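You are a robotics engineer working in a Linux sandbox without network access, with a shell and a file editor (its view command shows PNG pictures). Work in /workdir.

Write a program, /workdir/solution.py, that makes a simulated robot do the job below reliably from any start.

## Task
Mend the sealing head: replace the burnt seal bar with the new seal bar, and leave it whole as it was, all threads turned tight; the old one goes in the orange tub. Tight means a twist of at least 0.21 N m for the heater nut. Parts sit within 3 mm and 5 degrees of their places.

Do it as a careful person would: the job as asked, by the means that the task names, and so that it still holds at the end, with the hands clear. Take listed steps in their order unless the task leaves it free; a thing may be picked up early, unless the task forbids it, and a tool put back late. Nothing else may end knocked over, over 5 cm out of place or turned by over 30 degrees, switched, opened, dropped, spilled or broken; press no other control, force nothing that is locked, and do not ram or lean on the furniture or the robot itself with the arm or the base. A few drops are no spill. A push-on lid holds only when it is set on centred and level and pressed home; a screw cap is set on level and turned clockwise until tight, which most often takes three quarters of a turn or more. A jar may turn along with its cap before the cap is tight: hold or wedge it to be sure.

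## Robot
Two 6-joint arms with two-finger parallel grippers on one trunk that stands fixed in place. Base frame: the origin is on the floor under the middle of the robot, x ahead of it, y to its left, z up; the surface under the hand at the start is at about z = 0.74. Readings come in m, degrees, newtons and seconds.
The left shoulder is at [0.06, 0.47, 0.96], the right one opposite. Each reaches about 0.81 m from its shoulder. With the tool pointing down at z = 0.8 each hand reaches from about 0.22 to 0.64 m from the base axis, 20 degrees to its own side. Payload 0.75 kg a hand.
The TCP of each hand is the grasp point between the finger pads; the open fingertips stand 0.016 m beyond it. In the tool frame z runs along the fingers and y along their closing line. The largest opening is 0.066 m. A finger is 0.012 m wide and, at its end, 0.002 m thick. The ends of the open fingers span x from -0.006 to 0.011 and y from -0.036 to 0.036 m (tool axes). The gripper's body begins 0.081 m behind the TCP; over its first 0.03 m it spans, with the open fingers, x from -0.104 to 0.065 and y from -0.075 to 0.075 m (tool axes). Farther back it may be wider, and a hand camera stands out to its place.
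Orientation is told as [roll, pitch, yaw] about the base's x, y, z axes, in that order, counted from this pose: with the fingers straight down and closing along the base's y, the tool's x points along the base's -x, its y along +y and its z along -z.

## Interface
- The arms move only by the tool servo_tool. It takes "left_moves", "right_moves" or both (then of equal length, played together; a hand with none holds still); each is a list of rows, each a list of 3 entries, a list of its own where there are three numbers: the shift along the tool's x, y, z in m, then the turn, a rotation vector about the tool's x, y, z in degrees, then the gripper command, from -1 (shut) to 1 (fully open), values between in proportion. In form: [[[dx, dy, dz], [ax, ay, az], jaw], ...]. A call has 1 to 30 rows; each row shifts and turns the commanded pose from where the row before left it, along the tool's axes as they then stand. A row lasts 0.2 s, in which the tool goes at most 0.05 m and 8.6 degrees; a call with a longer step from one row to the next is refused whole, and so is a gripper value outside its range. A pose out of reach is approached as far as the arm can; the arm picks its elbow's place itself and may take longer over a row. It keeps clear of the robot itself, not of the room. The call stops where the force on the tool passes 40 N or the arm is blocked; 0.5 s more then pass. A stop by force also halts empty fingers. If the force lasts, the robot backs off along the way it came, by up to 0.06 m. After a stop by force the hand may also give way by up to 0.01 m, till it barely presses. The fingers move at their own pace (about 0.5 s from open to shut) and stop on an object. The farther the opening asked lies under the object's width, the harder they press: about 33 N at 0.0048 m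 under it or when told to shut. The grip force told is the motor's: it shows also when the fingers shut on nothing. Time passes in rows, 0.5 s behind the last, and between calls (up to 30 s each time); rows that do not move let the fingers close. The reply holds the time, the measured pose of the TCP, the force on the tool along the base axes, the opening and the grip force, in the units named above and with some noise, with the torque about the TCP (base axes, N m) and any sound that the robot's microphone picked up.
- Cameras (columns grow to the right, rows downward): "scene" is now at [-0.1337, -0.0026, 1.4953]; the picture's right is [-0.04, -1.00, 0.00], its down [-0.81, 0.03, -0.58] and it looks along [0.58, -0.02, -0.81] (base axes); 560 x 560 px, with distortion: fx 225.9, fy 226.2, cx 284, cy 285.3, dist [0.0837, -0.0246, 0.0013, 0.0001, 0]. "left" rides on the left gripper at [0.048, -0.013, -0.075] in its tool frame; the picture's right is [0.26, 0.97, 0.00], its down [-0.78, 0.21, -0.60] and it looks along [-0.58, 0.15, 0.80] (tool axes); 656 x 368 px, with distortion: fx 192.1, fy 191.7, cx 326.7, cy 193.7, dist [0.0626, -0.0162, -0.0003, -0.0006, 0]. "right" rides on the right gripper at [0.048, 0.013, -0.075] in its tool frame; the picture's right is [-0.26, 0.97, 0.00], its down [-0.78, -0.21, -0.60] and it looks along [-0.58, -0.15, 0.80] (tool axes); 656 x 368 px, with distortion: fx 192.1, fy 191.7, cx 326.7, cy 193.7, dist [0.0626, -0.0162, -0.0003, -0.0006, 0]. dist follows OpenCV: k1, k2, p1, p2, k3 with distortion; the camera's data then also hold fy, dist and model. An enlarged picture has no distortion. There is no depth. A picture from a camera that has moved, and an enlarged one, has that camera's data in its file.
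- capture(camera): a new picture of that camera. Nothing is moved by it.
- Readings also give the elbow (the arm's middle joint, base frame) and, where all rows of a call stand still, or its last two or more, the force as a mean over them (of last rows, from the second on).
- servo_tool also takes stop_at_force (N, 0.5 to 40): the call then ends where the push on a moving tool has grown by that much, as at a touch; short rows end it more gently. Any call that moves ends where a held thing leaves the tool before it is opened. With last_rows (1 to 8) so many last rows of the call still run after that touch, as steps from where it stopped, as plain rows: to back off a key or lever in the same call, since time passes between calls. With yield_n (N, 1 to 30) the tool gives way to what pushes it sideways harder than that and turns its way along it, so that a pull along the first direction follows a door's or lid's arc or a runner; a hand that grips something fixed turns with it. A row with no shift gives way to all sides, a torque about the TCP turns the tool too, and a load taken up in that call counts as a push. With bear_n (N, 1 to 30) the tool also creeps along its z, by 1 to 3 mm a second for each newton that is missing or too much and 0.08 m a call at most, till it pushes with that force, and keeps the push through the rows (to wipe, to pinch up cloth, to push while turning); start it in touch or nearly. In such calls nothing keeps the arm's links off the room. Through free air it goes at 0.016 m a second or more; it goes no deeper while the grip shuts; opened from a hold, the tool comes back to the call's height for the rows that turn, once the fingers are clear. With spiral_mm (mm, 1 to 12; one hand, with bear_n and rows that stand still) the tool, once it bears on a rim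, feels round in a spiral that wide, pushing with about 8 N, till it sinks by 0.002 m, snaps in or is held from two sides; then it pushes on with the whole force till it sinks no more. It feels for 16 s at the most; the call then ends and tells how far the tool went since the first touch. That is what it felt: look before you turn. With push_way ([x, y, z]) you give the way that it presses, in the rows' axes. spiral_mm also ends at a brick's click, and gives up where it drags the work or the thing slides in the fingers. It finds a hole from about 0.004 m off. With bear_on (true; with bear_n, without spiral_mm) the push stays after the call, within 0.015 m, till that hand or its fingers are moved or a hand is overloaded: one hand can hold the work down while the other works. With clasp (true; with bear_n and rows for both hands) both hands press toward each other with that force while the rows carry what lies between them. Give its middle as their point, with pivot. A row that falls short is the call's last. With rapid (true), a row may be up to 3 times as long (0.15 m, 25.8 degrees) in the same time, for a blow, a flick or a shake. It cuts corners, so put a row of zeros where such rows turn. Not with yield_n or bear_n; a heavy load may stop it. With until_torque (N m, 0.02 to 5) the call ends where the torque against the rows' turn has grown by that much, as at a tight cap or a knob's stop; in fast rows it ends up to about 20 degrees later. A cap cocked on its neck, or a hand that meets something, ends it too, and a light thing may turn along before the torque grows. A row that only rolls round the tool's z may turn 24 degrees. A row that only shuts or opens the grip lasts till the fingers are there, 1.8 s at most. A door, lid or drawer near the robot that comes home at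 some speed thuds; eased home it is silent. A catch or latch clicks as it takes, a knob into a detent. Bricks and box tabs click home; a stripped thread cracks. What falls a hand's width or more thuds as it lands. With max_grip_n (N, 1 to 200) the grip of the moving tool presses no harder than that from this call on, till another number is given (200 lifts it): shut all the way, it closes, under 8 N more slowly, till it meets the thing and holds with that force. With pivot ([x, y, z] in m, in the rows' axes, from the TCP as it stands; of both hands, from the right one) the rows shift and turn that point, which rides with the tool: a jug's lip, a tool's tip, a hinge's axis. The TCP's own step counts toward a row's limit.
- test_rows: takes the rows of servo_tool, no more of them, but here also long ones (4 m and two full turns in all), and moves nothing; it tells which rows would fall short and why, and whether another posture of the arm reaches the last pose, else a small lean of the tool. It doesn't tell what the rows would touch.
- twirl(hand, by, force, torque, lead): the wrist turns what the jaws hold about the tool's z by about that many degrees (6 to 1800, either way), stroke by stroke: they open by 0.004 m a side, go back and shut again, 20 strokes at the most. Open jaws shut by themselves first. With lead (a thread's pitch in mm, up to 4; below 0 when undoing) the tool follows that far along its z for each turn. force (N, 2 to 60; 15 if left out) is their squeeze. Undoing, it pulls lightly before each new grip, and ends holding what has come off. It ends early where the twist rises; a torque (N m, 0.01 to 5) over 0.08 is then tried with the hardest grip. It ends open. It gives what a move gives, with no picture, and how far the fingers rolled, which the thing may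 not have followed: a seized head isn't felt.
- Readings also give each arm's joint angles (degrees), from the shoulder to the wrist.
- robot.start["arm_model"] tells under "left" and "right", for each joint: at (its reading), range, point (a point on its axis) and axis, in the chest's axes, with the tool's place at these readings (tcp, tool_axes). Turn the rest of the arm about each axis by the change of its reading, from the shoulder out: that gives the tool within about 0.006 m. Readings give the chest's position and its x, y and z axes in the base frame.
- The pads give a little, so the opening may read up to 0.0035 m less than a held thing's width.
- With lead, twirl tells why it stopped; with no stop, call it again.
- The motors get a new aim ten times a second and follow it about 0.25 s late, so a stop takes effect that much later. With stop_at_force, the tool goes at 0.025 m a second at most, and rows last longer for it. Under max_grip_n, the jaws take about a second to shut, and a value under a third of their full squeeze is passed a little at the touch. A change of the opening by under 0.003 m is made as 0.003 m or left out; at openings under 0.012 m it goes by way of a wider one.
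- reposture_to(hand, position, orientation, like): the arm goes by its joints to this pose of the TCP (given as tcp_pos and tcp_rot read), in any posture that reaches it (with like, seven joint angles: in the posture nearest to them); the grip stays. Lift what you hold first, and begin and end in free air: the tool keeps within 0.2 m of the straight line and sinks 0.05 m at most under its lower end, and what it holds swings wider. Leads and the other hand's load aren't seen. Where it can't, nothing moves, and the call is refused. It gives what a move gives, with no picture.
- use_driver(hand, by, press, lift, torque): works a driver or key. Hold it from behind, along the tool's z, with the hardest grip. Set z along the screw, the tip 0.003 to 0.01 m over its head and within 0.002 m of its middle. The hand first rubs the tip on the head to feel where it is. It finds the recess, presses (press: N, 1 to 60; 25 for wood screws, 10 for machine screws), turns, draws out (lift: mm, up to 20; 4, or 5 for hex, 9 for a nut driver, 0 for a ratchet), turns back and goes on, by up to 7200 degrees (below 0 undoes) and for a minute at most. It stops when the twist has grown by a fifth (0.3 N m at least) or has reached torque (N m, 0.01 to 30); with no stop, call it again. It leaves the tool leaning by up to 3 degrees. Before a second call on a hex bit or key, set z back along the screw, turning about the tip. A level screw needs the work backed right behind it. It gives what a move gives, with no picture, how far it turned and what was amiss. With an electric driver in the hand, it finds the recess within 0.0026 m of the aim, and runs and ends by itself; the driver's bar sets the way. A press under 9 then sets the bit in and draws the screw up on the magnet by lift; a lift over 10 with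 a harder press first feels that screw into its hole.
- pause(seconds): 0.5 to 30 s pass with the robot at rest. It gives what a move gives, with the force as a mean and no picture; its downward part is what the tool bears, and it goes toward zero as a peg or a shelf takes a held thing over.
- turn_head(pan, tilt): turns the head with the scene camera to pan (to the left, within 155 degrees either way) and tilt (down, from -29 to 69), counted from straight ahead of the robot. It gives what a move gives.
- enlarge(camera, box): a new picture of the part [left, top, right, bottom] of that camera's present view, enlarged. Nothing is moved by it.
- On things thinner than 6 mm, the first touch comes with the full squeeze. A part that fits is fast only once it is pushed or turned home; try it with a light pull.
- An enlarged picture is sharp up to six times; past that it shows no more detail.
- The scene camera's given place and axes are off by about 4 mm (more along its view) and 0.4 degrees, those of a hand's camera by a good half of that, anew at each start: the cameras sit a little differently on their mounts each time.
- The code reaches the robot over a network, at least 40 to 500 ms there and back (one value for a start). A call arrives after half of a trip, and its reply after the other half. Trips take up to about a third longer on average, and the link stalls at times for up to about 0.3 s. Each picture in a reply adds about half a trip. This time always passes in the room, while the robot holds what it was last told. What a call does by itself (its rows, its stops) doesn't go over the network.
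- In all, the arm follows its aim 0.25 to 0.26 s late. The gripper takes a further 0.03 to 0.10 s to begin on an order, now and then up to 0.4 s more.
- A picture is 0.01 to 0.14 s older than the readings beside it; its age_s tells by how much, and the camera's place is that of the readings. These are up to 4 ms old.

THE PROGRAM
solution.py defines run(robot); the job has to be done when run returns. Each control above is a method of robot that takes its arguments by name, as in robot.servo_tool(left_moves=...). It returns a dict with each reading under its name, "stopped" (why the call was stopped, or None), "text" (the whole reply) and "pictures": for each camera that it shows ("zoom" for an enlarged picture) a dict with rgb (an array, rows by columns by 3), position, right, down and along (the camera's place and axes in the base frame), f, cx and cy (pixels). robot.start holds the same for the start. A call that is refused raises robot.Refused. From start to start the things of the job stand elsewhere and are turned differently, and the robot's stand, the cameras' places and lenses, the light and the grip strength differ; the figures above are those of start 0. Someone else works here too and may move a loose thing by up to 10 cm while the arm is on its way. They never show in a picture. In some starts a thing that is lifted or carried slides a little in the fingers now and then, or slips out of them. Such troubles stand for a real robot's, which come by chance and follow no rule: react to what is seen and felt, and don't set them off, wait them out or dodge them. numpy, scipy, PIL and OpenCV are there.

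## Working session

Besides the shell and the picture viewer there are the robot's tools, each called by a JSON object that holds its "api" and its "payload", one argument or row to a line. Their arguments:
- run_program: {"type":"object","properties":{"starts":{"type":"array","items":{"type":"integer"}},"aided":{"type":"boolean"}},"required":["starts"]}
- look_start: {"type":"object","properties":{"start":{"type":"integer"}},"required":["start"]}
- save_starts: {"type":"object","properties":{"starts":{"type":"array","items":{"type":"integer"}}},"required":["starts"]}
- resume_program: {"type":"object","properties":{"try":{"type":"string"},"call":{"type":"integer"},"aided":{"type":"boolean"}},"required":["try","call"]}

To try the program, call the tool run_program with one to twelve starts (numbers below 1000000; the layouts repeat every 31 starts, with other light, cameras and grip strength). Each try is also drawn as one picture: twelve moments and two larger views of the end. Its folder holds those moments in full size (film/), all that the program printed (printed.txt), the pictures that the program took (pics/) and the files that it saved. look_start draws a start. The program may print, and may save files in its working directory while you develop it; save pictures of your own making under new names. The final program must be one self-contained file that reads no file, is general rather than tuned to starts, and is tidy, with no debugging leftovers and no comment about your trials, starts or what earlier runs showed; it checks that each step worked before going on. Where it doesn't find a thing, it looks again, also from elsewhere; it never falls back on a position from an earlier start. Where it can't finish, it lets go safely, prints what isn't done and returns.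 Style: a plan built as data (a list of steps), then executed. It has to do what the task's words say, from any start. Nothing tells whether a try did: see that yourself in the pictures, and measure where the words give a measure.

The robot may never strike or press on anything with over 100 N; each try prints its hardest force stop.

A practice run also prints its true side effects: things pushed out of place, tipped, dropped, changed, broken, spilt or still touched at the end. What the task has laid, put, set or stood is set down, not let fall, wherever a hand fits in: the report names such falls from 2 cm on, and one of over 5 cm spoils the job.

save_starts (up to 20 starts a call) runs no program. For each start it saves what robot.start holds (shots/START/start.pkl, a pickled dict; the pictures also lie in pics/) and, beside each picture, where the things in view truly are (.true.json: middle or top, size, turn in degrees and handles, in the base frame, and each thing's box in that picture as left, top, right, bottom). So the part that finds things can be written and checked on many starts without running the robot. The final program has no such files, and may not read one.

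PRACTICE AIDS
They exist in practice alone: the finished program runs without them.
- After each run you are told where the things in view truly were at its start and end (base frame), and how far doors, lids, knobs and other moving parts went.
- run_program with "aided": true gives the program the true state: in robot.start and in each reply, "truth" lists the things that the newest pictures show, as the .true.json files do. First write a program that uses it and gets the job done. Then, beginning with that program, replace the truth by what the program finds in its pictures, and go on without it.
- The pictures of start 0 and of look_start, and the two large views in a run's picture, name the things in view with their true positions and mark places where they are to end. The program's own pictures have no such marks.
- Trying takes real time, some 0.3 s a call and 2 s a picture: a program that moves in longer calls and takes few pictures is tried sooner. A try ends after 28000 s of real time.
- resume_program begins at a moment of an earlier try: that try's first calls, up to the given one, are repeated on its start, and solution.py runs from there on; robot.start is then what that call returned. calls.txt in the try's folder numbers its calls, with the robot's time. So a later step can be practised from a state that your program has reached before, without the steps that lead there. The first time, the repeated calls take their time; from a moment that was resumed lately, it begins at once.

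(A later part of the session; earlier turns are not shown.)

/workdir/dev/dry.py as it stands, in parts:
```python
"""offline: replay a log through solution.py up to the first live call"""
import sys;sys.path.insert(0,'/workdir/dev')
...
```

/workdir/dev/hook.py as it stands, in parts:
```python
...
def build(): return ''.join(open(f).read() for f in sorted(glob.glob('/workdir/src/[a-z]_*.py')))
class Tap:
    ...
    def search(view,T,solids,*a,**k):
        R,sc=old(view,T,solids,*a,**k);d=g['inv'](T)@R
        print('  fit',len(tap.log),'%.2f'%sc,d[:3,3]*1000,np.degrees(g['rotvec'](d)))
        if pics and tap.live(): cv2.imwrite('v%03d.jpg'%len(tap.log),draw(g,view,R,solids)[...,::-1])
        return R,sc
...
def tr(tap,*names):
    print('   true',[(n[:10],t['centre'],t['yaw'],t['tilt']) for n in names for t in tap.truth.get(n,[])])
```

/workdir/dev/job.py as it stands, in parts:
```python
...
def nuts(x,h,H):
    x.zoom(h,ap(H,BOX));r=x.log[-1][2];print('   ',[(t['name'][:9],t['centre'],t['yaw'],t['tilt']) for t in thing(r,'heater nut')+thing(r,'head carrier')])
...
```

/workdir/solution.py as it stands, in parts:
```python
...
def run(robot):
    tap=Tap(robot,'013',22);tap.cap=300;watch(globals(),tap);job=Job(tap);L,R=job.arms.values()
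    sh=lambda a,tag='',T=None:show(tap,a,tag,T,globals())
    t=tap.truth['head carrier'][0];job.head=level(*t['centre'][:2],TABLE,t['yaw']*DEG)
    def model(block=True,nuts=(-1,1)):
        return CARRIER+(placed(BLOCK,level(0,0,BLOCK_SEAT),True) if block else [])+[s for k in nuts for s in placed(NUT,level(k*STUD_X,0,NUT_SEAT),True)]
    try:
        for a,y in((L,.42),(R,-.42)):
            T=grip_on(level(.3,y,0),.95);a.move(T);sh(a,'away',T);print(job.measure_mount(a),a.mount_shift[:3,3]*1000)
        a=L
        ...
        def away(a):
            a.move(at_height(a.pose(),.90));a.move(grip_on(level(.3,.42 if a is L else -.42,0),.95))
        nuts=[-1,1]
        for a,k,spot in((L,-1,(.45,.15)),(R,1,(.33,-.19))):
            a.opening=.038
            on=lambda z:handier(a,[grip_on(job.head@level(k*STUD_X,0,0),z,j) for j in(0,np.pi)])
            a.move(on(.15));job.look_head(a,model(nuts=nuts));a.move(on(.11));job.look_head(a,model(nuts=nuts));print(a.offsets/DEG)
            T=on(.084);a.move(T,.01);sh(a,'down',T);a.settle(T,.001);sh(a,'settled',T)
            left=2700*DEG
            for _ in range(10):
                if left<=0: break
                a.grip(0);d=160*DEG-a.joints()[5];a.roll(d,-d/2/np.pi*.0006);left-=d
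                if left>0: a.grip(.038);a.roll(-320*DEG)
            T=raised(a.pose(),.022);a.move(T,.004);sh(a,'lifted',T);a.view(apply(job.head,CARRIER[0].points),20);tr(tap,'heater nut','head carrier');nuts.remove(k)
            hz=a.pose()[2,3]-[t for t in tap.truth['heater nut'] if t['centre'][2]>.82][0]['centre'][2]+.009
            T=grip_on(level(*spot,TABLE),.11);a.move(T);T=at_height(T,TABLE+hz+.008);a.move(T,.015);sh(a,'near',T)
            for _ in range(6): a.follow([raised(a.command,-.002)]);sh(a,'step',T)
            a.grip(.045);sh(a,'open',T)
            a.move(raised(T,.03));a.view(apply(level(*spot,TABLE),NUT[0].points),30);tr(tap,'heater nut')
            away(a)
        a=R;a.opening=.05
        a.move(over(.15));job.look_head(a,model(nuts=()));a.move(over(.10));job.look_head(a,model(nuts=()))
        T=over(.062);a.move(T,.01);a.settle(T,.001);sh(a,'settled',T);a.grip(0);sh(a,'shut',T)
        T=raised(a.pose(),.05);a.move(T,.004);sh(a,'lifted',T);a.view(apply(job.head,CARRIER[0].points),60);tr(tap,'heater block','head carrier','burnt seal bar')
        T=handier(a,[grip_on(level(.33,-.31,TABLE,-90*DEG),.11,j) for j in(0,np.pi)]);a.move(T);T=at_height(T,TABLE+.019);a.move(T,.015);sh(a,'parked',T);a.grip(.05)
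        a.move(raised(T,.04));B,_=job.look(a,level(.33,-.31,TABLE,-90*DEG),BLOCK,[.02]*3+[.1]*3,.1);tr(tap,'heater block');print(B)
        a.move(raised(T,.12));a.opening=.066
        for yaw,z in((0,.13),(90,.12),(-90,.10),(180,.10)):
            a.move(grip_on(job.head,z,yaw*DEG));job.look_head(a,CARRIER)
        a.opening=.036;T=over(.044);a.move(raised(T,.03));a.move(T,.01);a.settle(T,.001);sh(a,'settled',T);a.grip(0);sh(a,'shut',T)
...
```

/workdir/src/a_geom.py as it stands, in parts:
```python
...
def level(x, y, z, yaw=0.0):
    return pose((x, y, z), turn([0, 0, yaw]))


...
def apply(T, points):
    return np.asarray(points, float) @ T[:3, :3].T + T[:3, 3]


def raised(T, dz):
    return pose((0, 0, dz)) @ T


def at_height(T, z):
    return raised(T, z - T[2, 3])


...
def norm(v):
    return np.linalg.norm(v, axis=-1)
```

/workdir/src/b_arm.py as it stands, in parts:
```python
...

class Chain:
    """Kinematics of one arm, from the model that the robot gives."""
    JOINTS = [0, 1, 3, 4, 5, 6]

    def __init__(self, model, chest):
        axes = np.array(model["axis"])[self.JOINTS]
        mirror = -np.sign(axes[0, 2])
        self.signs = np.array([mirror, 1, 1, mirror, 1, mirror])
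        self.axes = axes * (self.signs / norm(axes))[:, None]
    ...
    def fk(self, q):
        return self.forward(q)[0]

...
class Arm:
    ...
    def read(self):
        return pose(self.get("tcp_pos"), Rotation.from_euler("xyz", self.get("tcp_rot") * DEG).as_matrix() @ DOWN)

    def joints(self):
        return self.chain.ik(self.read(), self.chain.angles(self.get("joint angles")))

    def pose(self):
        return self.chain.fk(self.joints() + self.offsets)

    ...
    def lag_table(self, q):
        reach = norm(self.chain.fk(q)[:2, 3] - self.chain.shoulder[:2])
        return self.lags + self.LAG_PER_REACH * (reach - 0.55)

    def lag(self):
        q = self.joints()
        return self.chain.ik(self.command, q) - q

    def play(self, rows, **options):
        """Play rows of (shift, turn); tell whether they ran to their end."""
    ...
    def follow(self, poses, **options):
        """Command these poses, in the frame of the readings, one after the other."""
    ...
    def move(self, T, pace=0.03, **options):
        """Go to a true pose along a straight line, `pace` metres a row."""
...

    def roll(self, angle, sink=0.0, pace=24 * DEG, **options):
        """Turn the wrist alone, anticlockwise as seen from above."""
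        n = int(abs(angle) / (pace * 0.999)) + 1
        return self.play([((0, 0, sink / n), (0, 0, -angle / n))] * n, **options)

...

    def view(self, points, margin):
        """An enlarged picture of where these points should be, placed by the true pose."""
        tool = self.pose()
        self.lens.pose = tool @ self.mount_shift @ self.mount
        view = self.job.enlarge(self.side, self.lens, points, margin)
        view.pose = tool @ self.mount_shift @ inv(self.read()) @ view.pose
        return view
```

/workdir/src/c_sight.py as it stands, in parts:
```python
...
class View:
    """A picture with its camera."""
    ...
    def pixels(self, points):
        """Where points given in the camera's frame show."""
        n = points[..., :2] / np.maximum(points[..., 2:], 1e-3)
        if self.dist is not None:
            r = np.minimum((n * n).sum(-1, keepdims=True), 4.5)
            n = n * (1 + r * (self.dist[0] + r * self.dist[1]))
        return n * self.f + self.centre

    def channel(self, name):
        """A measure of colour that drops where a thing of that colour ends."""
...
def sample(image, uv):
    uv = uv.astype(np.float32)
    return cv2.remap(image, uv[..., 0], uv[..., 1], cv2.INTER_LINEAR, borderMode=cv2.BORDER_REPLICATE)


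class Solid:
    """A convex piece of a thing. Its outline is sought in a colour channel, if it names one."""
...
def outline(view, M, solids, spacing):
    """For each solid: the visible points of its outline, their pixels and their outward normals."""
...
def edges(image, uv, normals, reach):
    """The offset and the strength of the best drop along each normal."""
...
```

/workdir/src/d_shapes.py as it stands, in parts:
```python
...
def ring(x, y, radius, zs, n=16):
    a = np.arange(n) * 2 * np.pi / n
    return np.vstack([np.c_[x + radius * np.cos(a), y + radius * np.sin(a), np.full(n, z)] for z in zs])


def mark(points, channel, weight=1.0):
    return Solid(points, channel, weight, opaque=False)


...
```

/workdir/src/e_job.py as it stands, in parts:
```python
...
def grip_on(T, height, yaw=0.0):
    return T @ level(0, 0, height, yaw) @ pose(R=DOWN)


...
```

```bash
cd /workdir; cat > dev/pl.py <<'E'
import sys,pickle,glob
d=glob.glob(f'/workdir/runs/{sys.argv[1]}*')[0];st,L=pickle.load(open(d+'/log.pkl','rb'))
for i in range(int(sys.argv[2])-1,min(len(L),int(sys.argv[3]))):
    n,kw,r=L[i]
    h='left' if 'left_moves' in kw or kw.get('hand')=='left' else 'right'
    if isinstance(r,str) or 'left_tcp_pos' not in r: print(i+1,n,kw);continue
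    m=kw.get(h+'_moves',[[0,0,0]])
    print(i+1,h[0],len(m),'jaw%.2f'%m[-1][2],r['time_s'],r[h+'_tcp_pos'],r[h+'_tcp_rot'],r[h+'_joint angles'][6],r[h+'_contact_force'],r[h+'_wrist_torque'][2],r[h+'_grip_width'],(r['stopped'] or '')[:60],r.get('sound',''))
E
python3 dev/pl.py 015 83 118; echo; python3 dev/pl.py 015 30 64 | cut -c1-110 | tail -12
```

```text
83 r 3 jaw0.15 174.2 [0.3441, -0.0316, 0.8217] [-1.4, -0.4, 85.5] -27.6 [0.8, -0.1, 2.3] -0.02 0.038  
84 r 1 jaw-1.00 175.5 [0.3455, -0.0316, 0.8213] [-1.7, -0.5, 85.5] -27.6 [2.2, 2.4, 8.2] 0.02 0.0284  
85 r 6 jaw-1.00 177.6 [0.3453, -0.0319, 0.8211] [0.9, 1.5, -142.9] -159.0 [1.9, -0.3, 8.1] -0.03 0.0284  
86 r 1 jaw0.15 179.8 [0.3455, -0.032, 0.8211] [0.8, 1.5, -142.5] -159.5 [-2.2, -3.7, 0.2] 0.0 0.0383  
87 r 14 jaw0.15 183.7 [0.3421, -0.0306, 0.8183] [1.6, 0.4, -101.2] 159.6 [1.1, 3.0, 2.0] -0.01 0.0383  
88 r 1 jaw-1.00 185.0 [0.3447, -0.0321, 0.8182] [1.9, 0.4, -101.9] 160.3 [1.5, -0.6, 3.1] 0.0 0.0284  
89 r 14 jaw-1.00 188.7 [0.3447, -0.0321, 0.8183] [1.0, 1.5, -143.1] -158.8 [1.8, 0.2, 4.2] -0.03 0.0284  
90 r 1 jaw0.15 190.5 [0.3453, -0.0323, 0.8182] [1.1, 1.5, -142.6] -159.2 [0.4, -0.4, -0.5] -0.01 0.0383  
91 r 14 jaw0.15 194.3 [0.3428, -0.0316, 0.8176] [1.6, 0.3, -101.3] 159.6 [-3.9, -5.1, 0.4] 0.04 0.0383  
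92 r 1 jaw-1.00 195.8 [0.3441, -0.0324, 0.8175] [1.7, 0.2, -101.9] 160.1 [-0.4, -2.7, 4.0] 0.04 0.0284  
93 r 14 jaw-1.00 199.5 [0.344, -0.0322, 0.8178] [1.0, 1.2, -142.8] -159.1 [0.3, -1.4, 5.2] -0.03 0.0284  
94 r 1 jaw0.15 201.7 [0.3442, -0.0323, 0.8178] [0.9, 1.2, -142.3] -159.6 [-1.9, -2.1, 0.0] -0.03 0.0383  
95 r 14 jaw0.15 205.6 [0.3412, -0.0308, 0.8173] [1.6, 0.3, -100.9] 159.4 [0.7, 2.0, 1.9] -0.02 0.0383  
96 r 1 jaw-1.00 207.0 [0.3439, -0.0316, 0.817] [1.8, 0.5, -101.6] 159.9 [3.3, 3.7, 6.8] 0.01 0.0284  
97 r 14 jaw-1.00 210.7 [0.3442, -0.0317, 0.8175] [0.9, 1.4, -142.9] -158.9 [-1.3, -1.0, 2.0] 0.03 0.0284  
98 r 1 jaw0.15 212.1 [0.3437, -0.0314, 0.8175] [1.0, 1.4, -142.4] -159.3 [-0.5, -2.2, 0.9] 0.0 0.0383  
99 r 14 jaw0.15 216.1 [0.3406, -0.0314, 0.8173] [1.5, 0.1, -101.3] 159.8 [-3.0, -4.2, 0.3] 0.02 0.0383  
100 r 1 jaw-1.00 217.6 [0.3429, -0.0322, 0.8173] [1.6, 0.2, -101.8] 160.1 [-0.8, -1.5, 4.3] 0.03 0.0284  
101 r 14 jaw-1.00 221.3 [0.343, -0.0321, 0.8178] [1.0, 1.1, -142.6] -159.2 [3.2, 2.8, 8.2] 0.01 0.0284  
102 r 1 jaw0.15 222.6 [0.3429, -0.0321, 0.8168] [1.0, 1.3, -141.9] -159.8 [2.9, 4.1, 1.4] 0.0 0.0383  
103 r 14 jaw0.15 226.4 [0.3415, -0.0323, 0.8163] [1.4, 0.1, -101.1] 159.4 [-1.3, -3.3, 1.8] -0.01 0.0383  
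104 r 1 jaw-1.00 227.8 [0.3424, -0.0326, 0.8163] [1.5, 0.1, -101.7] 160.0 [0.0, -0.2, 3.7] 0.04 0.0284  
105 r 14 jaw-1.00 231.6 [0.3422, -0.0324, 0.8172] [1.0, 1.0, -142.9] -158.9 [-2.2, -5.7, 4.0] 0.02 0.0284  
106 r 1 jaw0.15 232.7 [0.3423, -0.0322, 0.8171] [1.0, 1.1, -142.2] -159.6 [0.0, -0.2, 2.6] 0.02 0.0383  
107 r 14 jaw0.15 236.5 [0.3402, -0.0314, 0.8171] [1.5, 0.0, -101.3] 159.8 [-4.6, -6.8, 1.7] -0.02 0.0383  
108 r 1 jaw-1.00 237.8 [0.3422, -0.0322, 0.8167] [1.6, 0.1, -101.9] 160.2 [-3.0, -4.8, 1.8] 0.0 0.0277  
109 r 14 jaw-1.00 241.5 [0.3422, -0.0322, 0.8167] [1.1, 1.1, -142.5] -159.1 [-1.1, -3.2, 2.6] -0.04 0.0267  
110 r 1 jaw0.15 242.8 [0.3423, -0.032, 0.8166] [1.1, 1.1, -141.9] -159.7 [0.0, -1.2, 1.4] 0.04 0.038  
111 r 14 jaw0.15 246.6 [0.335, -0.0293, 0.8162] [1.2, -0.3, -96.6] 155.6 [-5.5, -6.9, -1.6] 1.07 0.0376  
112 r 1 jaw-1.00 247.9 [0.3399, -0.0302, 0.8163] [1.6, 0.1, -99.3] 158.0 [-4.2, -4.8, 0.4] 0.56 0.0251  
113 r 14 jaw-1.00 250.1 [0.3219, -0.0244, 0.8158] [-0.4, 0.3, -0.6] 60.1 [-2.0, -4.5, -0.6] 0.0 0.0 stopped in row 6 (right hand): the held thing left the tool; 
114 r 1 jaw0.15 251.4 [0.3224, -0.0247, 0.816] [-0.5, 0.1, -0.8] 60.4 [-1.3, -4.0, -0.2] -0.02 0.038  
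115 r 14 jaw0.15 253.5 [0.3155, -0.0153, 0.8188] [-0.8, 0.8, -114.9] 174.8 [-2.2, 8.7, 2.1] 0.13 0.0373  
116 r 1 jaw-1.00 254.9 [0.3239, -0.0231, 0.8186] [-0.5, 0.1, -116.2] 175.2 [0.7, 1.6, -0.6] -0.02 0.0  
117 r 14 jaw-1.00 258.6 [0.3241, -0.0238, 0.8175] [-0.4, -0.2, -141.9] -159.1 [2.5, 4.7, 1.8] -0.03 0.0  
118 r 25 jaw-1.00 264.6 [0.321, -0.0372, 0.8432] [-0.5, 4.5, 62.5] -3.1 [-0.4, 0.4, -4.8] 0.06 0.0  

53 l 14 jaw0.15 115.1 [0.3532, 0.0764, 0.8158] [-4.0, -0.3, 143.9] -159.4 [0.3, 2.8, 1.5] 0.05 0.0376  
54 l 1 jaw-1.00 116.4 [0.3527, 0.0756, 0.8157] [-3.9, -0.3, 143.3] -160.0 [0.0, 2.7, 1.9] -0.01 0.0267  
55 l 14 jaw-1.00 120.2 [0.3519, 0.0754, 0.8157] [-2.7, -2.8, 102.3] 159.0 [3.0, -2.2, 2.4] 0.02 0.0264  
56 l 1 jaw0.15 121.6 [0.3506, 0.0748, 0.815] [-2.7, -2.7, 102.7] 159.5 [2.0, -3.0, 1.2] 0.01 0.0383  
57 l 14 jaw0.15 125.3 [0.3527, 0.0764, 0.8155] [-4.2, -0.4, 143.8] -159.3 [-1.6, 6.0, 0.6] -0.02 0.0373  
58 l 1 jaw-1.00 126.7 [0.3519, 0.0761, 0.8156] [-4.1, -0.5, 143.0] -160.1 [-0.3, 3.2, 0.6] 0.01 0.0261  
59 l 14 jaw-1.00 130.4 [0.3514, 0.0756, 0.8157] [-2.8, -3.0, 102.2] 159.1 [2.2, 1.5, 2.5] -0.04 0.0261  
60 l 1 jaw0.15 131.8 [0.3504, 0.0745, 0.8155] [-2.7, -2.9, 102.7] 159.7 [-0.9, 0.8, 0.7] -0.03 0.038  
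61 l 14 jaw0.15 135.5 [0.354, 0.0765, 0.816] [-4.1, -0.2, 144.1] -159.2 [2.8, 1.2, 1.2] 0.06 0.0376  
62 l 1 jaw-1.00 136.8 [0.3525, 0.0751, 0.8158] [-4.0, -0.2, 143.4] -159.7 [1.8, -0.1, 4.5] 0.07 0.0261  
63 l 14 jaw-1.00 140.8 [0.3515, 0.0749, 0.8157] [-2.9, -2.9, 102.7] 159.6 [1.8, -0.6, 0.9] 0.01 0.0261  
64 l 7 jaw-1.00 143.2 [0.3498, 0.0748, 0.8317] [-2.6, -3.1, 102.8] 159.6 [0.8, 0.1, -4.9] 0.01 0.0261  
```

View /workdir/runs/015_start0/film.png

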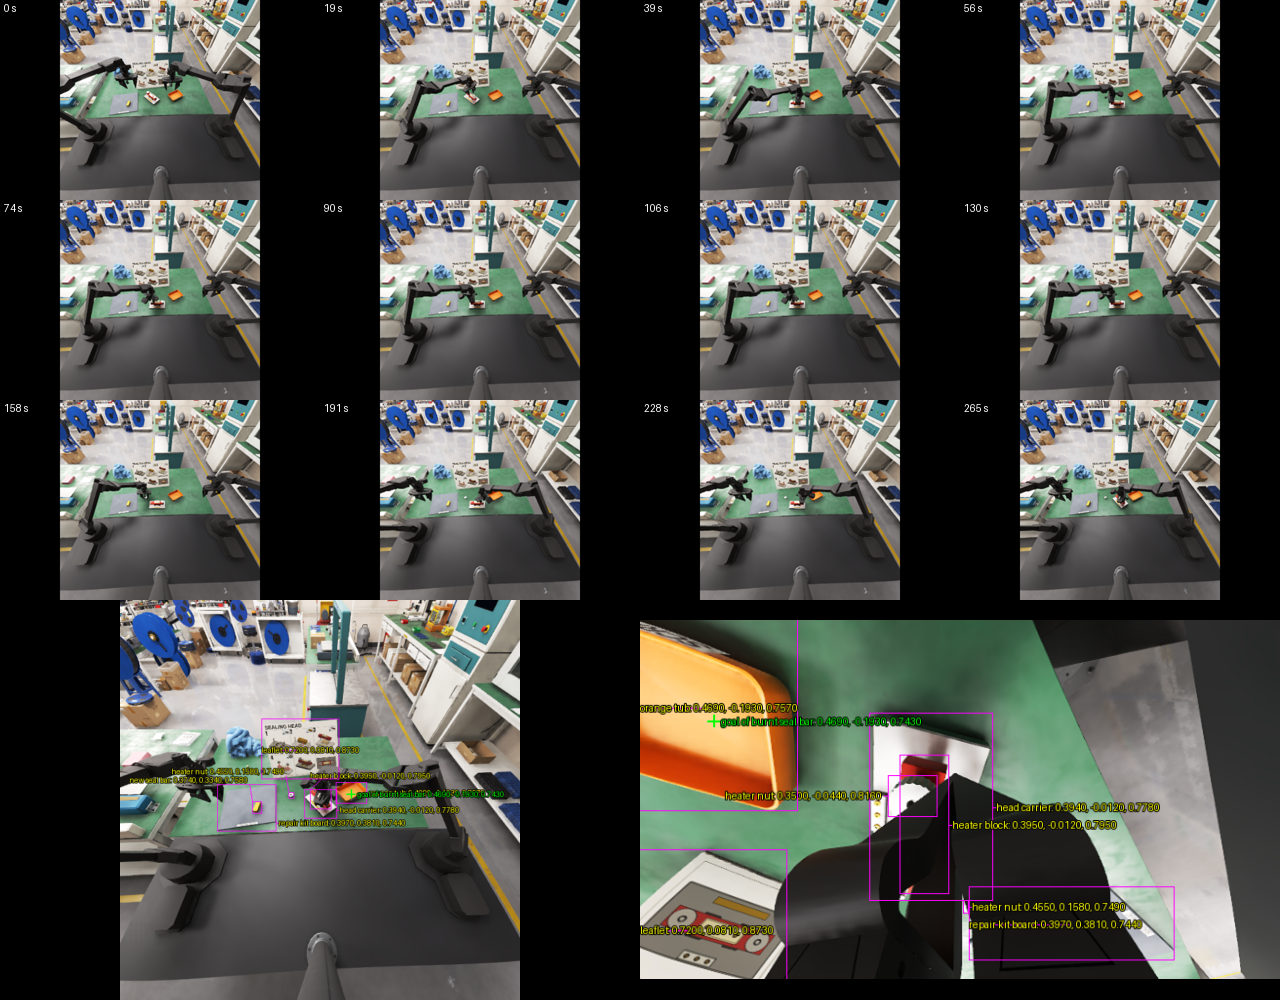

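```bash
cd /workdir; python3 - <<'E'
p='src/b_arm.py';s=open(p).read()
a=s.index("    def roll(");b=s.index("    def view(")
s=s[:a]+'''    def relax(self):
        """Command the middle of the friction band, so that the arm neither pushes nor creeps."""
        q = self.joints()
        self.follow([self.chain.fk(q + self.lag_table(q).mean(0))])

    def grip(self, opening):
        self.opening = opening
        self.play([STILL])

    def roll(self, to, opening, sink=0.0, pace=24 * DEG, **options):
        """Set the fingers, then turn the wrist alone; its angle grows anticlockwise as seen from above."""
        angle = to - self.joints()[5] - self.lag()[5]
        n = int(abs(angle) / pace + 0.01) + 1
        rows = [STILL] * (opening != self.opening) + [((0, 0, sink / n), (0, 0, -angle / n))] * n
        self.opening = opening
        return self.play(rows, **options)

'''+s[b:]
s=s.replace("class Chain:","STILL = ((0, 0, 0), (0, 0, 0))\n\n\nclass Chain:")
open(p,'w').write(s)
s=open('solution.py').read()
s=s.replace("tap=Tap(robot,'013',22);tap.cap=300;","tap=Tap(robot,'015',29);tap.cap=330;")
a=s.index("            left=2700*DEG");b=s.index("            a.move(raised(T,.03));")
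s=s[:a]+"""            done=0
            for _ in range(10):
                a.relax()
                q=a.joints()[5];d=160*DEG-q;a.roll(160*DEG,0,-d/2/np.pi*.00125);done+=d;sh(a,'stroke')
                if done>2600*DEG: break
                a.roll(-160*DEG,.038,until_torque=.3)
                T=at_height(a.pose(),TABLE+.0845+min(.0045,done/2/np.pi*.001))
                if abs(gap(T,a.pose())[2])>.0015: a.move(T,.005);sh(a,'corr',T)
            hz=a.pose()[2,3]-TABLE-.067
            T=raised(a.pose(),.022);a.move(T,.004);sh(a,'lifted',T);a.view(apply(job.head,CARRIER[0].points),20);tr(tap,'heater nut','head carrier');nuts.remove(k)
            T=grip_on(level(*spot,TABLE),.11);a.move(T);T=at_height(T,TABLE+hz-.003);a.move(T,.015);sh(a,'parked',T)
            a.grip(.045);sh(a,'open',T)
"""+s[b:]
open('solution.py','w').write(s)
E
```

```text
(no output)
```

{"api": "resume_program", "payload": {
  "try": "015_start0",
  "call": 29,
  "aided": true
}}

```text
start 0: the program ran to its end; ended at 389 s after 134 calls; force stops 0; side effects: none; picture: runs/016_start0/film.png
truly, at the start (base frame, m): head carrier middle [0.444, 0.085, 0.778], turned -135.0 degrees; new seal bar middle [0.374, 0.334, 0.758], turned -7.0 degrees; heater block middle [0.444, 0.085, 0.795], turned -135.0 degrees; heater nut middle [0.482, 0.123, 0.809], turned -135.0 degrees; heater nut middle [0.405, 0.047, 0.809], turned -135.0 degrees; burnt seal bar middle [0.444, 0.085, 0.772], turned -135.0 degrees; orange tub top [0.469, -0.193, 0.743], turned -61.0 degrees; orange tub middle [0.469, -0.193, 0.757], turned -61.0 degrees; repair kit board middle [0.397, 0.381, 0.744], turned -83.0 degrees; leaflet middle [0.72, 0.081, 0.873], turned -84.0 degrees
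truly, at the end (base frame, m): head carrier middle [0.348, 0.022, 0.778], turned -93.0 degrees; new seal bar middle [0.374, 0.334, 0.758], turned -7.0 degrees; heater block middle [0.329, -0.306, 0.753], turned -90.0 degrees; heater nut middle [0.451, 0.155, 0.749], turned 19.0 degrees; heater nut middle [0.331, -0.181, 0.749], turned -156.0 degrees; burnt seal bar middle [0.466, -0.184, 0.754], turned -61.0 degrees; orange tub top [0.469, -0.193, 0.743], turned -61.0 degrees; repair kit board middle [0.397, 0.381, 0.744], turned -83.0 degrees; orange tub middle [0.469, -0.193, 0.757], turned -61.0 degrees; leaflet middle [0.72, 0.081, 0.873], turned -84.0 degrees
[-1.78  1.78  2.66  0.1  -0.2  -0.7 ] q6 50.9 F [0.0, 0.7, 8.6] Tz -0.05 w 0.0281 32.7
open 109 p [ 328.64 -187.73  767.61] err [-1.36  2.27  2.56  0.29 -0.32 -0.8 ] q6 50.8 F [3.1, 2.9, 0.6] Tz -0.01 w 0.0452 0.0
   true [('heater nut', [0.451, 0.155, 0.749], 19.0, 0), ('heater nut', [0.331, -0.181, 0.749], -156.0, 0)]
  fit 115 0.70 [-2.02 -0.68  0.38] [-0.23 -0.35 -0.89]
  fit 117 0.74 [1.06 0.57 0.71] [ 0.16 -0.24 -0.1 ]
settled 119 p [349.13  22.07 800.93] err [ 0.2   0.06 -1.07 -0.08 -0.26 -0.17] q6 -23.3 F [-1.0, -0.8, 0.2] Tz 0.0 w 0.0502 0.1
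shut 120 p [348.92  21.55 800.13] err [-0.01 -0.46 -1.87 -0.08 -0.26  0.02] q6 -23.5 F [-1.3, -3.9, 4.1] Tz -0.08 w 0.0294 33.2
lifted 121 p [348.2   20.23 836.89] err [ -0.72  -1.32 -13.25  -1.18   0.98  -0.03] q6 -23.6 F [0.9, -1.3, -6.4] Tz -0.01 w 0.0294 33.4
   true [('heater blo', [0.346, 0.021, 0.832], -93.0, 2), ('head carri', [0.347, 0.022, 0.778], -93.0, 0), ('burnt seal', [0.347, 0.022, 0.772], -93.0, 0)]
parked 124 p [ 324.77 -308.86  761.85] err [-5.23  1.14  2.85  0.45  0.24 -0.3 ] q6 -55.9 F [-5.4, -2.8, 0.5] Tz -0.06 w 0.0294 33.2
  fit 127 0.71 [ 0.88 -6.08  2.94] [-2.35  0.58 -0.66]
   true [('heater blo', [0.329, -0.306, 0.753], -90.0, 0)]
[[-0.01  1.    0.04  0.32]
 [-1.   -0.01 -0.01 -0.31]
 [-0.01 -0.04  1.    0.74]
 [ 0.    0.    0.    1.  ]]
  fit 130 0.72 [ 1.61  0.67 -0.33] [-0.16 -0.3  -0.23]
  fit 132 0.72 [-1.12  0.59 -0.1 ] [-0.24  0.12 -0.18]
  fit 134 0.76 [ 1.01 -1.94 -0.37] [-0.79  0.7   0.21]
  fit 136 0.77 [-1.1   0.07  0.4 ] [-0.13  0.38 -0.08]
settled 138 p [354.48  17.22 785.99] err [ 0.72 -0.24  1.99  0.17 -0.12 -0.29] q6 -23.9 F [1.1, 0.7, 1.8] Tz 0.0 w 0.036 0.0
shut 139 p [353.58  17.14 784.  ] err [-0.18 -0.31 -0.   -0.01  0.01 -0.29] q6 -23.9 F [-0.3, -1.7, 6.8] Tz 0.01 w 0.0234 32.4
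lifted 140 p [353.91  16.36 839.65] err [ 0.32 -0.78 -9.35 -0.74  0.5   0.03] q6 -24.1 F [-0.8, -0.5, -6.9] Tz 0.04 w 0.0234 32.8
   true [('head carri', [0.348, 0.022, 0.778], -93.0, 0), ('burnt seal', [0.348, 0.021, 0.828], -93.0, 1)]
tub 143 p [ 466.1  -192.01  766.98] err [-2.9   0.99  2.98  0.4   0.22  0.02] q6 -81.4 F [-0.5, -1.1, 12.5] Tz -0.03 w 0.0234 32.6
  fit 149 0.77 [ 1.37  1.9  -0.07] [ 0.17 -0.09 -0.24]
  fit 151 0.70 [-1.06  0.11  0.18] [ 0.32 -0.51  0.13]
  fit 153 0.60 [ 0.8  -1.95 -0.41] [-0.37  0.21  0.23]
  fit 155 0.75 [-0.66  0.23 -0.1 ] [-0.33  0.25 -0.16]
  fit 157 0.75 [0.51 1.93 0.5 ] [ 0.04 -0.31 -0.12]
  fit 160 0.65 [ 1.28 -1.55  0.07] [ 0.06 -0.07  0.24]
```

```bash
cd /workdir; R=$(ls -d runs/* | tail -1); head -52 $R/printed.txt | cut -c1-150; ls $R/pics/*zoom.png | wc -l
```

```text
settled 29 p [348.46  68.8  822.24] err [ 0.29  0.76 -1.76  0.04 -0.01 -0.14] q6 -36.5 F [-0.8, 1.1, 2.5] Tz -0.02 w 0.0376 0.2
stroke 31 p [349.25  72.55 821.64]  q6 159.0 F [0.5, 1.1, 2.1] Tz -0.06 w 0.0284 33.0
corr 33 p [348.48  70.46 825.  ] err [-1.55  0.44 -0.04  0.04  0.27 -0.94] q6 -160.2 F [-0.7, -0.8, -4.8] Tz -0.04 w 0.0383 0.1
stroke 35 p [349.36  70.96 826.28]  q6 158.9 F [1.1, -0.2, -5.0] Tz -0.04 w 0.0284 33.0
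stroke 38 p [349.45  71.7  827.11]  q6 159.5 F [0.2, 0.8, -2.6] Tz -0.07 w 0.0284 33.0
stroke 41 p [349.4   71.73 828.25]  q6 159.2 F [-0.1, 0.1, -0.6] Tz -0.09 w 0.0284 33.1
stroke 44 p [349.57  71.21 830.15]  q6 159.6 F [-1.0, 0.2, -1.1] Tz -0.08 w 0.0284 32.8
stroke 47 p [349.64  71.91 830.42]  q6 159.0 F [-2.4, 2.5, -2.6] Tz -0.06 w 0.0284 32.9
corr 49 p [350.8   73.33 828.74] err [ 0.43  0.11 -0.26  0.03  0.04 -0.59] q6 -160.1 F [-1.8, 1.4, 1.1] Tz -0.01 w 0.0383 0.1
stroke 51 p [349.74  72.2  830.94]  q6 159.0 F [-1.0, 0.7, -1.7] Tz -0.05 w 0.0284 32.6
stroke 54 p [350.01  72.64 831.58]  q6 159.3 F [-0.5, -3.1, -2.2] Tz -0.03 w 0.0281 33.1
corr 56 p [351.32  73.64 829.25] err [ 0.35 -0.29  0.25 -0.08  0.05  0.02] q6 -160.3 F [-0.9, 3.5, 1.4] Tz 0.01 w 0.0383 0.1
stroke 58 p [350.47  72.7  830.26]  q6 159.0 F [0.2, -0.9, -3.3] Tz 0.02 w 0.0284 33.2
lifted 59 p [350.85  73.83 853.26] err [0.38 1.13 1.   0.29 0.11 0.86] q6 159.7 F [0.7, -0.7, -4.6] Tz 0.02 w 0.0284 33.4
   true [('heater nut', [0.352, 0.077, 0.842], 125.0, 4), ('heater nut', [0.346, -0.032, 0.809], -93.0, 0), ('head carri', [0.348, 0.022, 0.778], -93.
parked 62 p [451.84 149.51 762.99] err [ 1.84 -0.49  2.73 -0.01  0.2  -0.2 ] q6 38.8 F [0.9, -0.5, 2.4] Tz 0.04 w 0.0284 33.0
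open 63 p [451.14 150.11 761.38] err [ 1.14  0.11  1.12  0.1   0.3  -0.19] q6 38.8 F [-0.2, 0.1, 2.8] Tz -0.03 w 0.0452 0.0
   true [('heater nut', [0.451, 0.155, 0.749], 19.0, 0), ('heater nut', [0.346, -0.032, 0.809], -93.0, 0)]
  fit 69 0.70 [-7.52  5.7  -2.58] [ 0.95 -0.93 -4.2 ]
  fit 71 0.71 [0.05 0.84 0.05] [0.19 0.09 0.07]
[ 0.85 -1.18  1.77 -1.42 -0.61  3.73]
down 72 p [346.53 -35.3  824.47] err [ 0.3   0.69  0.47  0.02 -0.15  0.25] q6 -27.7 F [0.3, 1.7, 2.2] Tz 0.01 w 0.038 0.0
settled 72 p [346.53 -35.3  824.47] err [ 0.3   0.69  0.47  0.02 -0.15  0.25] q6 -27.7 F [0.3, 1.7, 2.2] Tz 0.01 w 0.038 0.0
stroke 74 p [344.98 -37.69 824.65]  q6 -158.9 F [-4.4, -7.5, 2.5] Tz -0.09 w 0.0284 33.2
stroke 77 p [346.5  -36.32 826.42]  q6 -158.9 F [0.4, -0.9, -0.3] Tz -0.04 w 0.0284 33.1
stroke 80 p [346.19 -36.59 829.1 ]  q6 -158.8 F [0.3, 1.8, -2.2] Tz -0.06 w 0.0284 32.8
corr 82 p [345.23 -35.01 828.31] err [ 0.53  0.89  1.67  0.25 -0.15 -1.01] q6 160.5 F [2.0, 2.0, 3.1] Tz 0.0 w 0.0383 0.1
stroke 84 p [346.29 -36.42 828.68]  q6 -158.6 F [-1.3, -3.2, -7.3] Tz -0.03 w 0.0284 33.0
corr 86 p [344.4  -35.93 827.98] err [-0.01 -0.64  0.45  0.04 -0.21 -0.61] q6 160.3 F [1.2, 2.6, 3.1] Tz -0.03 w 0.0386 0.1
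stroke 88 p [345.57 -37.04 828.86]  q6 -158.7 F [3.4, 2.3, -0.5] Tz -0.08 w 0.0284 33.0
corr 90 p [344.9  -35.54 830.15] err [ 0.53  1.18  1.72  0.36 -0.18 -0.51] q6 160.3 F [-1.4, -1.8, 1.4] Tz -0.01 w 0.0386 0.0
stroke 92 p [345.26 -36.83 831.23]  q6 -158.7 F [0.3, -1.9, -3.2] Tz -0.02 w 0.0284 33.4
corr 94 p [344.06 -36.72 831.23] err [-0.51 -0.39  2.23 -0.09  0.13 -0.6 ] q6 160.4 F [-1.1, -2.3, 1.7] Tz 0.03 w 0.0386 0.0
stroke 96 p [344.44 -37.11 833.79]  q6 -158.5 F [-0.4, -2.5, -1.4] Tz -0.01 w 0.0284 32.3
corr 98 p [343.68 -35.63 832.79] err [-0.29  0.48  3.79  0.17 -0.14 -0.31] q6 160.6 F [1.9, 2.1, 2.0] Tz -0.01 w 0.0383 0.0
stroke 100 p [343.75 -36.4  834.37]  q6 -158.6 F [-1.3, -2.8, -3.1] Tz 0.0 w 0.0284 33.2
corr 102 p [343.38 -35.6  832.6 ] err [-0.49  0.    3.6   0.01  0.1  -0.61] q6 160.7 F [-1.2, -2.2, 1.9] Tz 0.04 w 0.0383 0.0
stroke 104 p [343.85 -36.29 835.05]  q6 -158.5 F [1.6, 1.9, -0.5] Tz 0.01 w 0.0281 32.8
lifted 105 p [343.32 -35.69 860.47] err [-0.54  0.6   3.42 -0.2   0.13 -0.51] q6 -158.1 F [-0.4, -1.4, -5.6] Tz 0.04 w 0.0281 33.2
   true [('heater nut', [0.451, 0.155, 0.749], 19.0, 0), ('heater nut', [0.344, -0.031, 0.844], 64.0, 3), ('head carri', [0.347, 0.022, 0.778], -93.0,
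parked 108 p [ 328.22 -188.22  767.71] err [-1.78  1.78  2.66  0.1  -0.2  -0.7 ] q6 50.9 F [0.0, 0.7, 8.6] Tz -0.05 w 0.0281 32.7
open 109 p [ 328.64 -187.73  767.61] err [-1.36  2.27  2.56  0.29 -0.32 -0.8 ] q6 50.8 F [3.1, 2.9, 0.6] Tz -0.01 w 0.0452 0.0
   true [('heater nut', [0.451, 0.155, 0.749], 19.0, 0), ('heater nut', [0.331, -0.181, 0.749], -156.0, 0)]
  fit 115 0.70 [-2.02 -0.68  0.38] [-0.23 -0.35 -0.89]
  fit 117 0.74 [1.06 0.57 0.71] [ 0.16 -0.24 -0.1 ]
settled 119 p [349.13  22.07 800.93] err [ 0.2   0.06 -1.07 -0.08 -0.26 -0.17] q6 -23.3 F [-1.0, -0.8, 0.2] Tz 0.0 w 0.0502 0.1
shut 120 p [348.92  21.55 800.13] err [-0.01 -0.46 -1.87 -0.08 -0.26  0.02] q6 -23.5 F [-1.3, -3.9, 4.1] Tz -0.08 w 0.0294 33.2
lifted 121 p [348.2   20.23 836.89] err [ -0.72  -1.32 -13.25  -1.18   0.98  -0.03] q6 -23.6 F [0.9, -1.3, -6.4] Tz -0.01 w 0.0294 33.4
   true [('heater blo', [0.346, 0.021, 0.832], -93.0, 2), ('head carri', [0.347, 0.022, 0.778], -93.0, 0), ('burnt seal', [0.347, 0.022, 0.772], -93.0
parked 124 p [ 324.77 -308.86  761.85] err [-5.23  1.14  2.85  0.45  0.24 -0.3 ] q6 -55.9 F [-5.4, -2.8, 0.5] Tz -0.06 w 0.0294 33.2
  fit 127 0.71 [ 0.88 -6.08  2.94] [-2.35  0.58 -0.66]
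   true [('heater blo', [0.329, -0.306, 0.753], -90.0, 0)]
24
```

```bash
cd /workdir; python3 - <<'E'
import pickle,cv2,numpy as np
st,L=pickle.load(open('/workdir/runs/016_start0/log.pkl','rb'))
Z={i+1:r['pictures']['zoom']['rgb'] for i,(n,k,r) in enumerate(L) if n=='enlarge'}
print(list(Z))
def im(i):
    a=Z[i].copy();cv2.putText(a,str(i),(5,15),0,.5,(255,255,0));return cv2.resize(a,(656,373))
ks=[60,65,117,122,127,132,141,146,151,157,162,163]
cv2.imwrite('/workdir/dev/a.png',np.vstack([np.hstack([im(i) for i in ks[j:j+3]]) for j in range(0,12,3)])[...,::-1])
E
```

```text
[2, 4, 6, 8, 14, 19, 23, 25, 27, 60, 65, 69, 71, 106, 111, 115, 117, 122, 127, 130, 132, 134, 136, 141, 146, 149, 151, 153, 155, 157, 160, 162, 163]
```

View /workdir/dev/a.png

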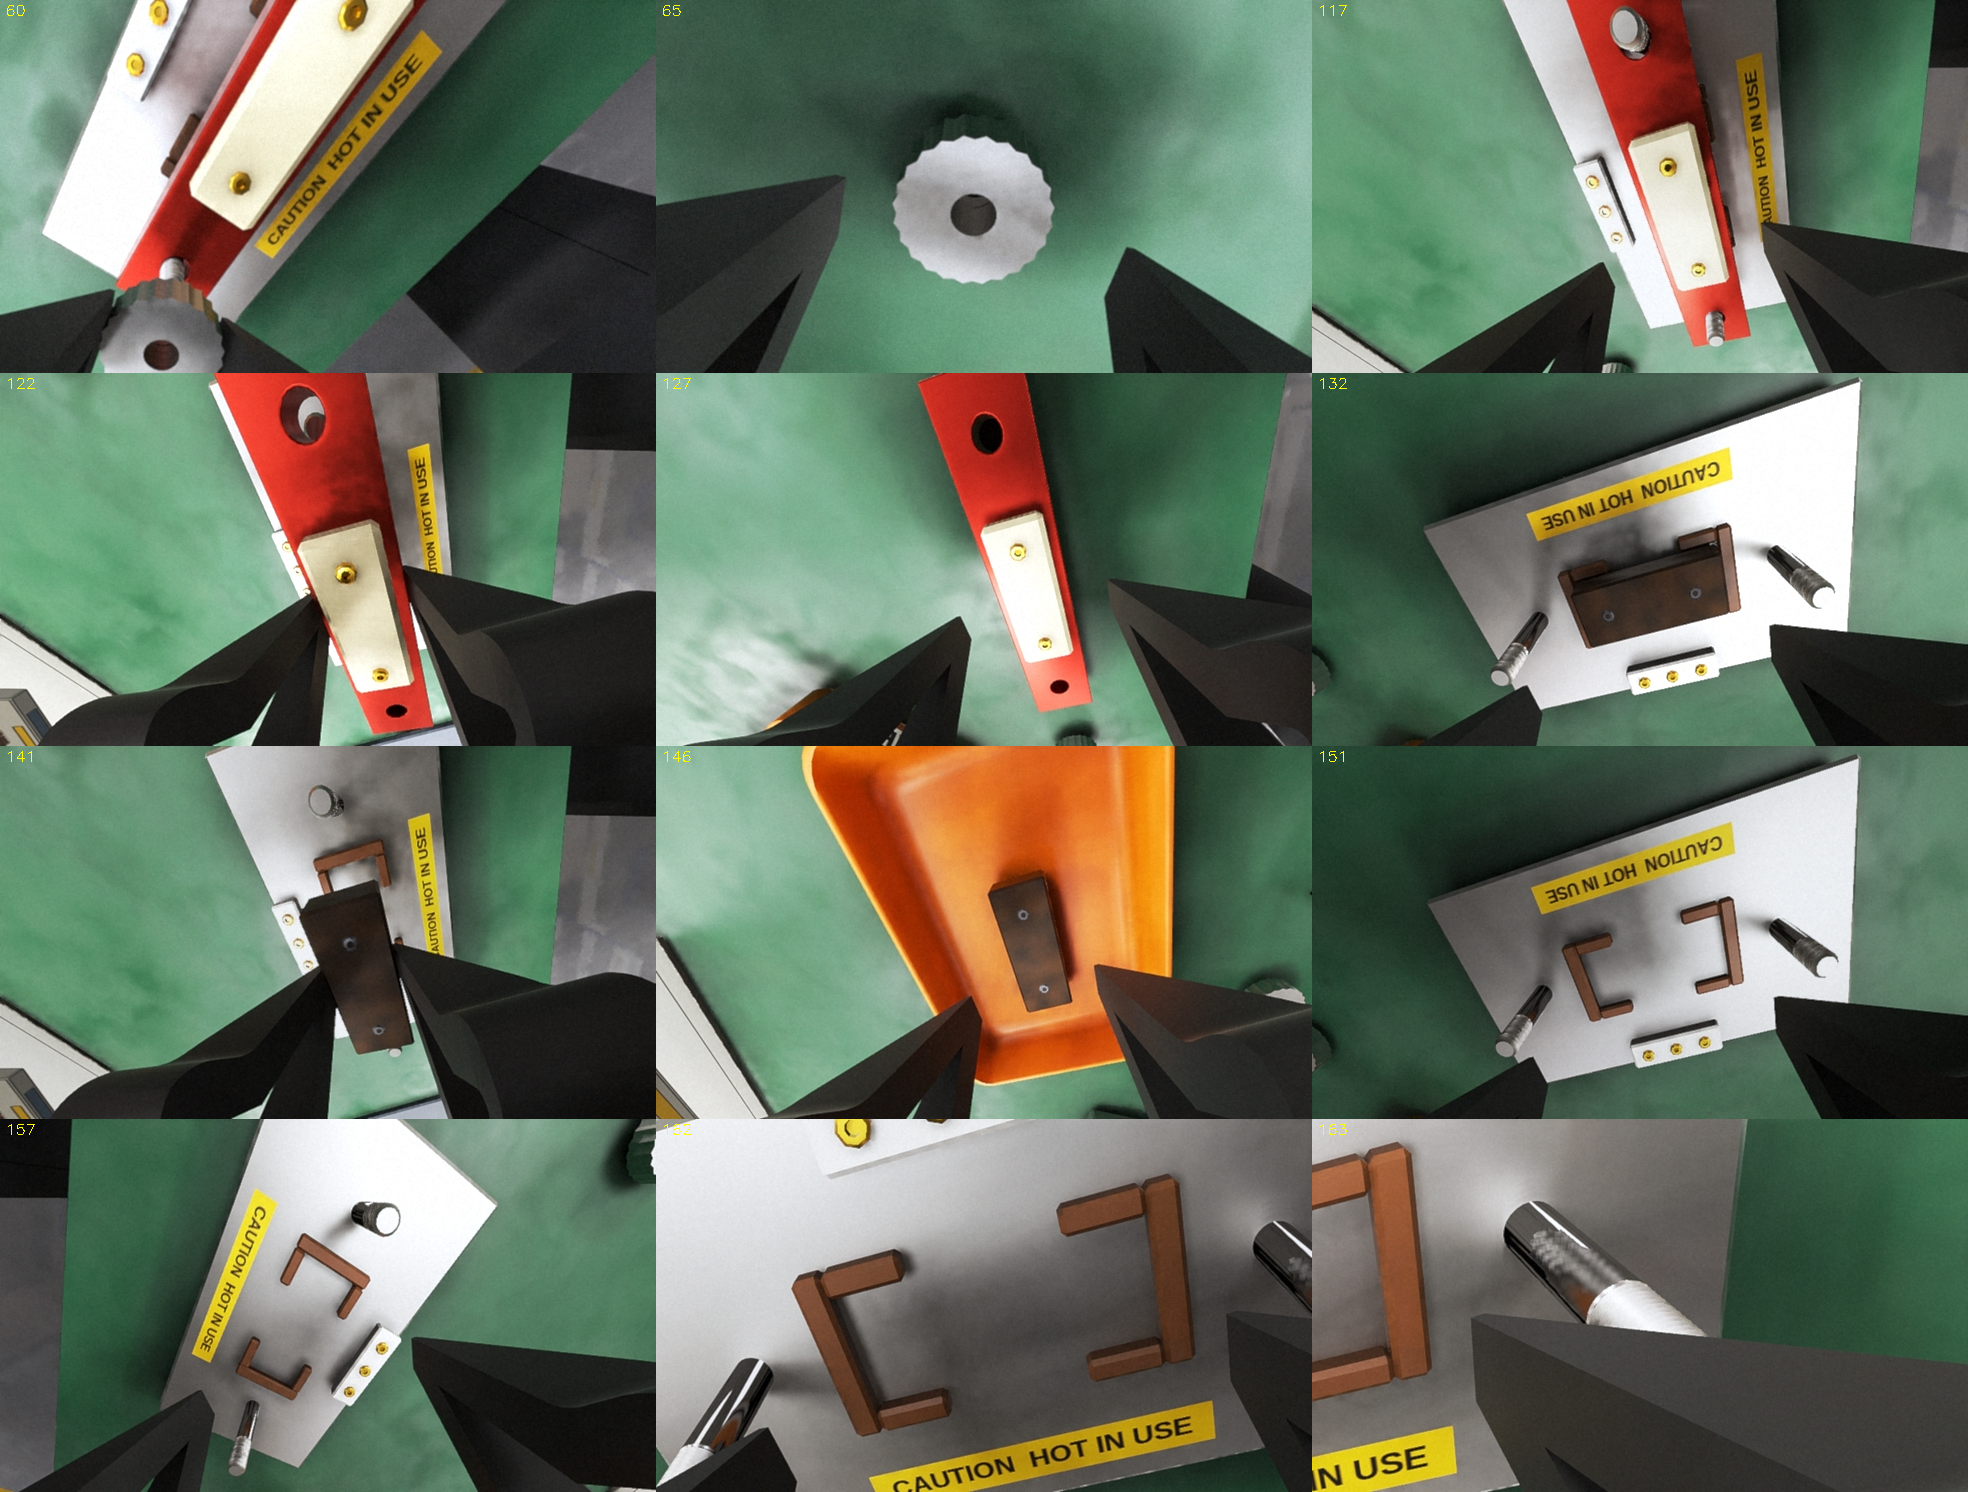

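```bash
cd /workdir; cat > dev/t15.py <<'E'
import sys;sys.path.insert(0,'/workdir/dev')
from hook import *
exec(build())
st,L=pickle.load(open('/workdir/runs/016_start0/log.pkl','rb'))
V={i+1:View(r['pictures']['zoom']) for i,(n,k,r) in enumerate(L) if n=='enlarge'}
H0=level(.348,.022,TABLE,-93*DEG)
def rect(v,T,z,ex,ey,res=1e-4):
    X,Y=np.meshgrid(np.arange(-ex,ex,res),np.arange(ey,-ey,-res));im=sample(v.rgb,v.pixels(apply(inv(v.pose)@T,np.stack([X,Y,X*0+z],-1))))
    for x in np.arange(-ex,ex+1e-6,.005): cv2.line(im,(int(round((x+ex)/res)),0),(int(round((x+ex)/res)),12 if abs(x*100-round(x*100))<.01 else 6),(0,255,255))
    for y in np.arange(-ey,ey+1e-6,.005): cv2.line(im,(0,int(round((y+ey)/res))),(12,int(round((y+ey)/res))),(0,255,255))
    return im
P={}
for i in(130,132,134,136,149,151,153,155,157,160):
    P[i],sc=search(V[i],H0,CARRIER,[.02]*3+[.1]*3,.15,np.array([0,-5,5])*DEG);print(i,sc)
def brackets(p):
    x0,x1,x2,y0,y1,z,c=p
    S=[]
    for s in(-1,1):
        S.append(Solid(apply(pose((s*(x1+x2)/2,0,0)),box((x2-x1)/2,(-y1,y1),(.021,z),c)),'red',1))
        for t in(-1,1): S.append(Solid(apply(pose((s*(x0+x1)/2,t*(y0+y1)/2,0)),box((x1-x0)/2,((y0-y1)/2,(y1-y0)/2),(.021,z),c)),'red',1))
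    return S
def adjust(make,p,views,reaches=(10,6,4,3,2),sig=.003):
    p=np.array(p)
    for R in reaches:
        D=[]
        for v,T in views:
            M=inv(v.pose)@T;S=make(p)
            for s,pts,uv,n in outline(v,M,S,3.):
                d,g=edges(v.channel(s.channel),uv,n,R);k=S.index(s)
                D.append((v,M,k,n,uv+d[:,None]*n,np.clip((g-.04)/.1,0,1),np.argsort(norm(pts[:,None]-s.points[None]),1)[:,0],pts))
        S0=make(p)
        def f(x):
            S=make(x);return np.concatenate([((v.pixels(apply(M,pts+S[k].points[j]-S0[k].points[j]))-y)*n).sum(1)*w for v,M,k,n,y,w,j,pts in D]+[(x-p)/sig])
        r=least_squares(f,p,loss='cauchy',f_scale=R/3,x_scale=1e-3);p=r.x
    print(p*1000,np.median(abs(r.fun)));return p
ids=(149,151,153,155,157,160)
p=adjust(brackets,[.015,.032,.037,.0135,.0175,.027,.001],[(V[i],P[i]) for i in ids])
B={}
B[127],sc=search(V[127],level(.329,-.306,TABLE,-90*DEG),BLOCK,[.02]*3+[.1]*3,.15);print(sc)
B[122],sc=search(V[122],level(.346,.021,.819,-93*DEG),BLOCK,[.02]*3+[.1]*3,.15);print(sc)
adjust(lambda p:[mark(ring(s*p[0],0,p[1],[.018]),'not red') for s in(-1,1)],[.054,.005],[(V[i],B[i]) for i in B])
adjust(lambda p:[mark(ring(s*p[0],0,p[1],[p[2]]),'bright') for s in(-1,1)],[.017,.0015,.0423],[(V[i],P[i]) for i in(130,132,134,136)])
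adjust(lambda p:[mark(ring(s*p[0],0,p[1],[p[2]]),'bright') for s in(-1,1)],[.054,.003,.076],[(V[i],P[i]) for i in P])
cv2.imwrite('dev/a.png',np.vstack([rect(V[151],P[151],.027,.07,.02),rect(V[149],P[149],.022,.07,.02),rect(V[132],P[132],.042,.07,.02),rect(V[122],B[122],.018,.07,.02)])[...,::-1])
E
python3 dev/t15.py
```

```text
130 0.7812097812097811
132 0.7268944036219159
134 0.7569685991576482
136 0.7458015262860612
149 0.7396805001411723
151 0.6846985809760227
153 0.6184236065383298
155 0.7249394303959785
157 0.6709234209828496
160 0.6115410222796497
[15.34 31.05 36.47 13.1  17.22 28.81  1.42] 0.014075098041053105
0.7235272851460711
0.7885572139303483
[54.22  4.77] 0.0
[17.99  2.18 41.59] 0.03892285958100342
[54.2   3.03 75.92] 0.0
```

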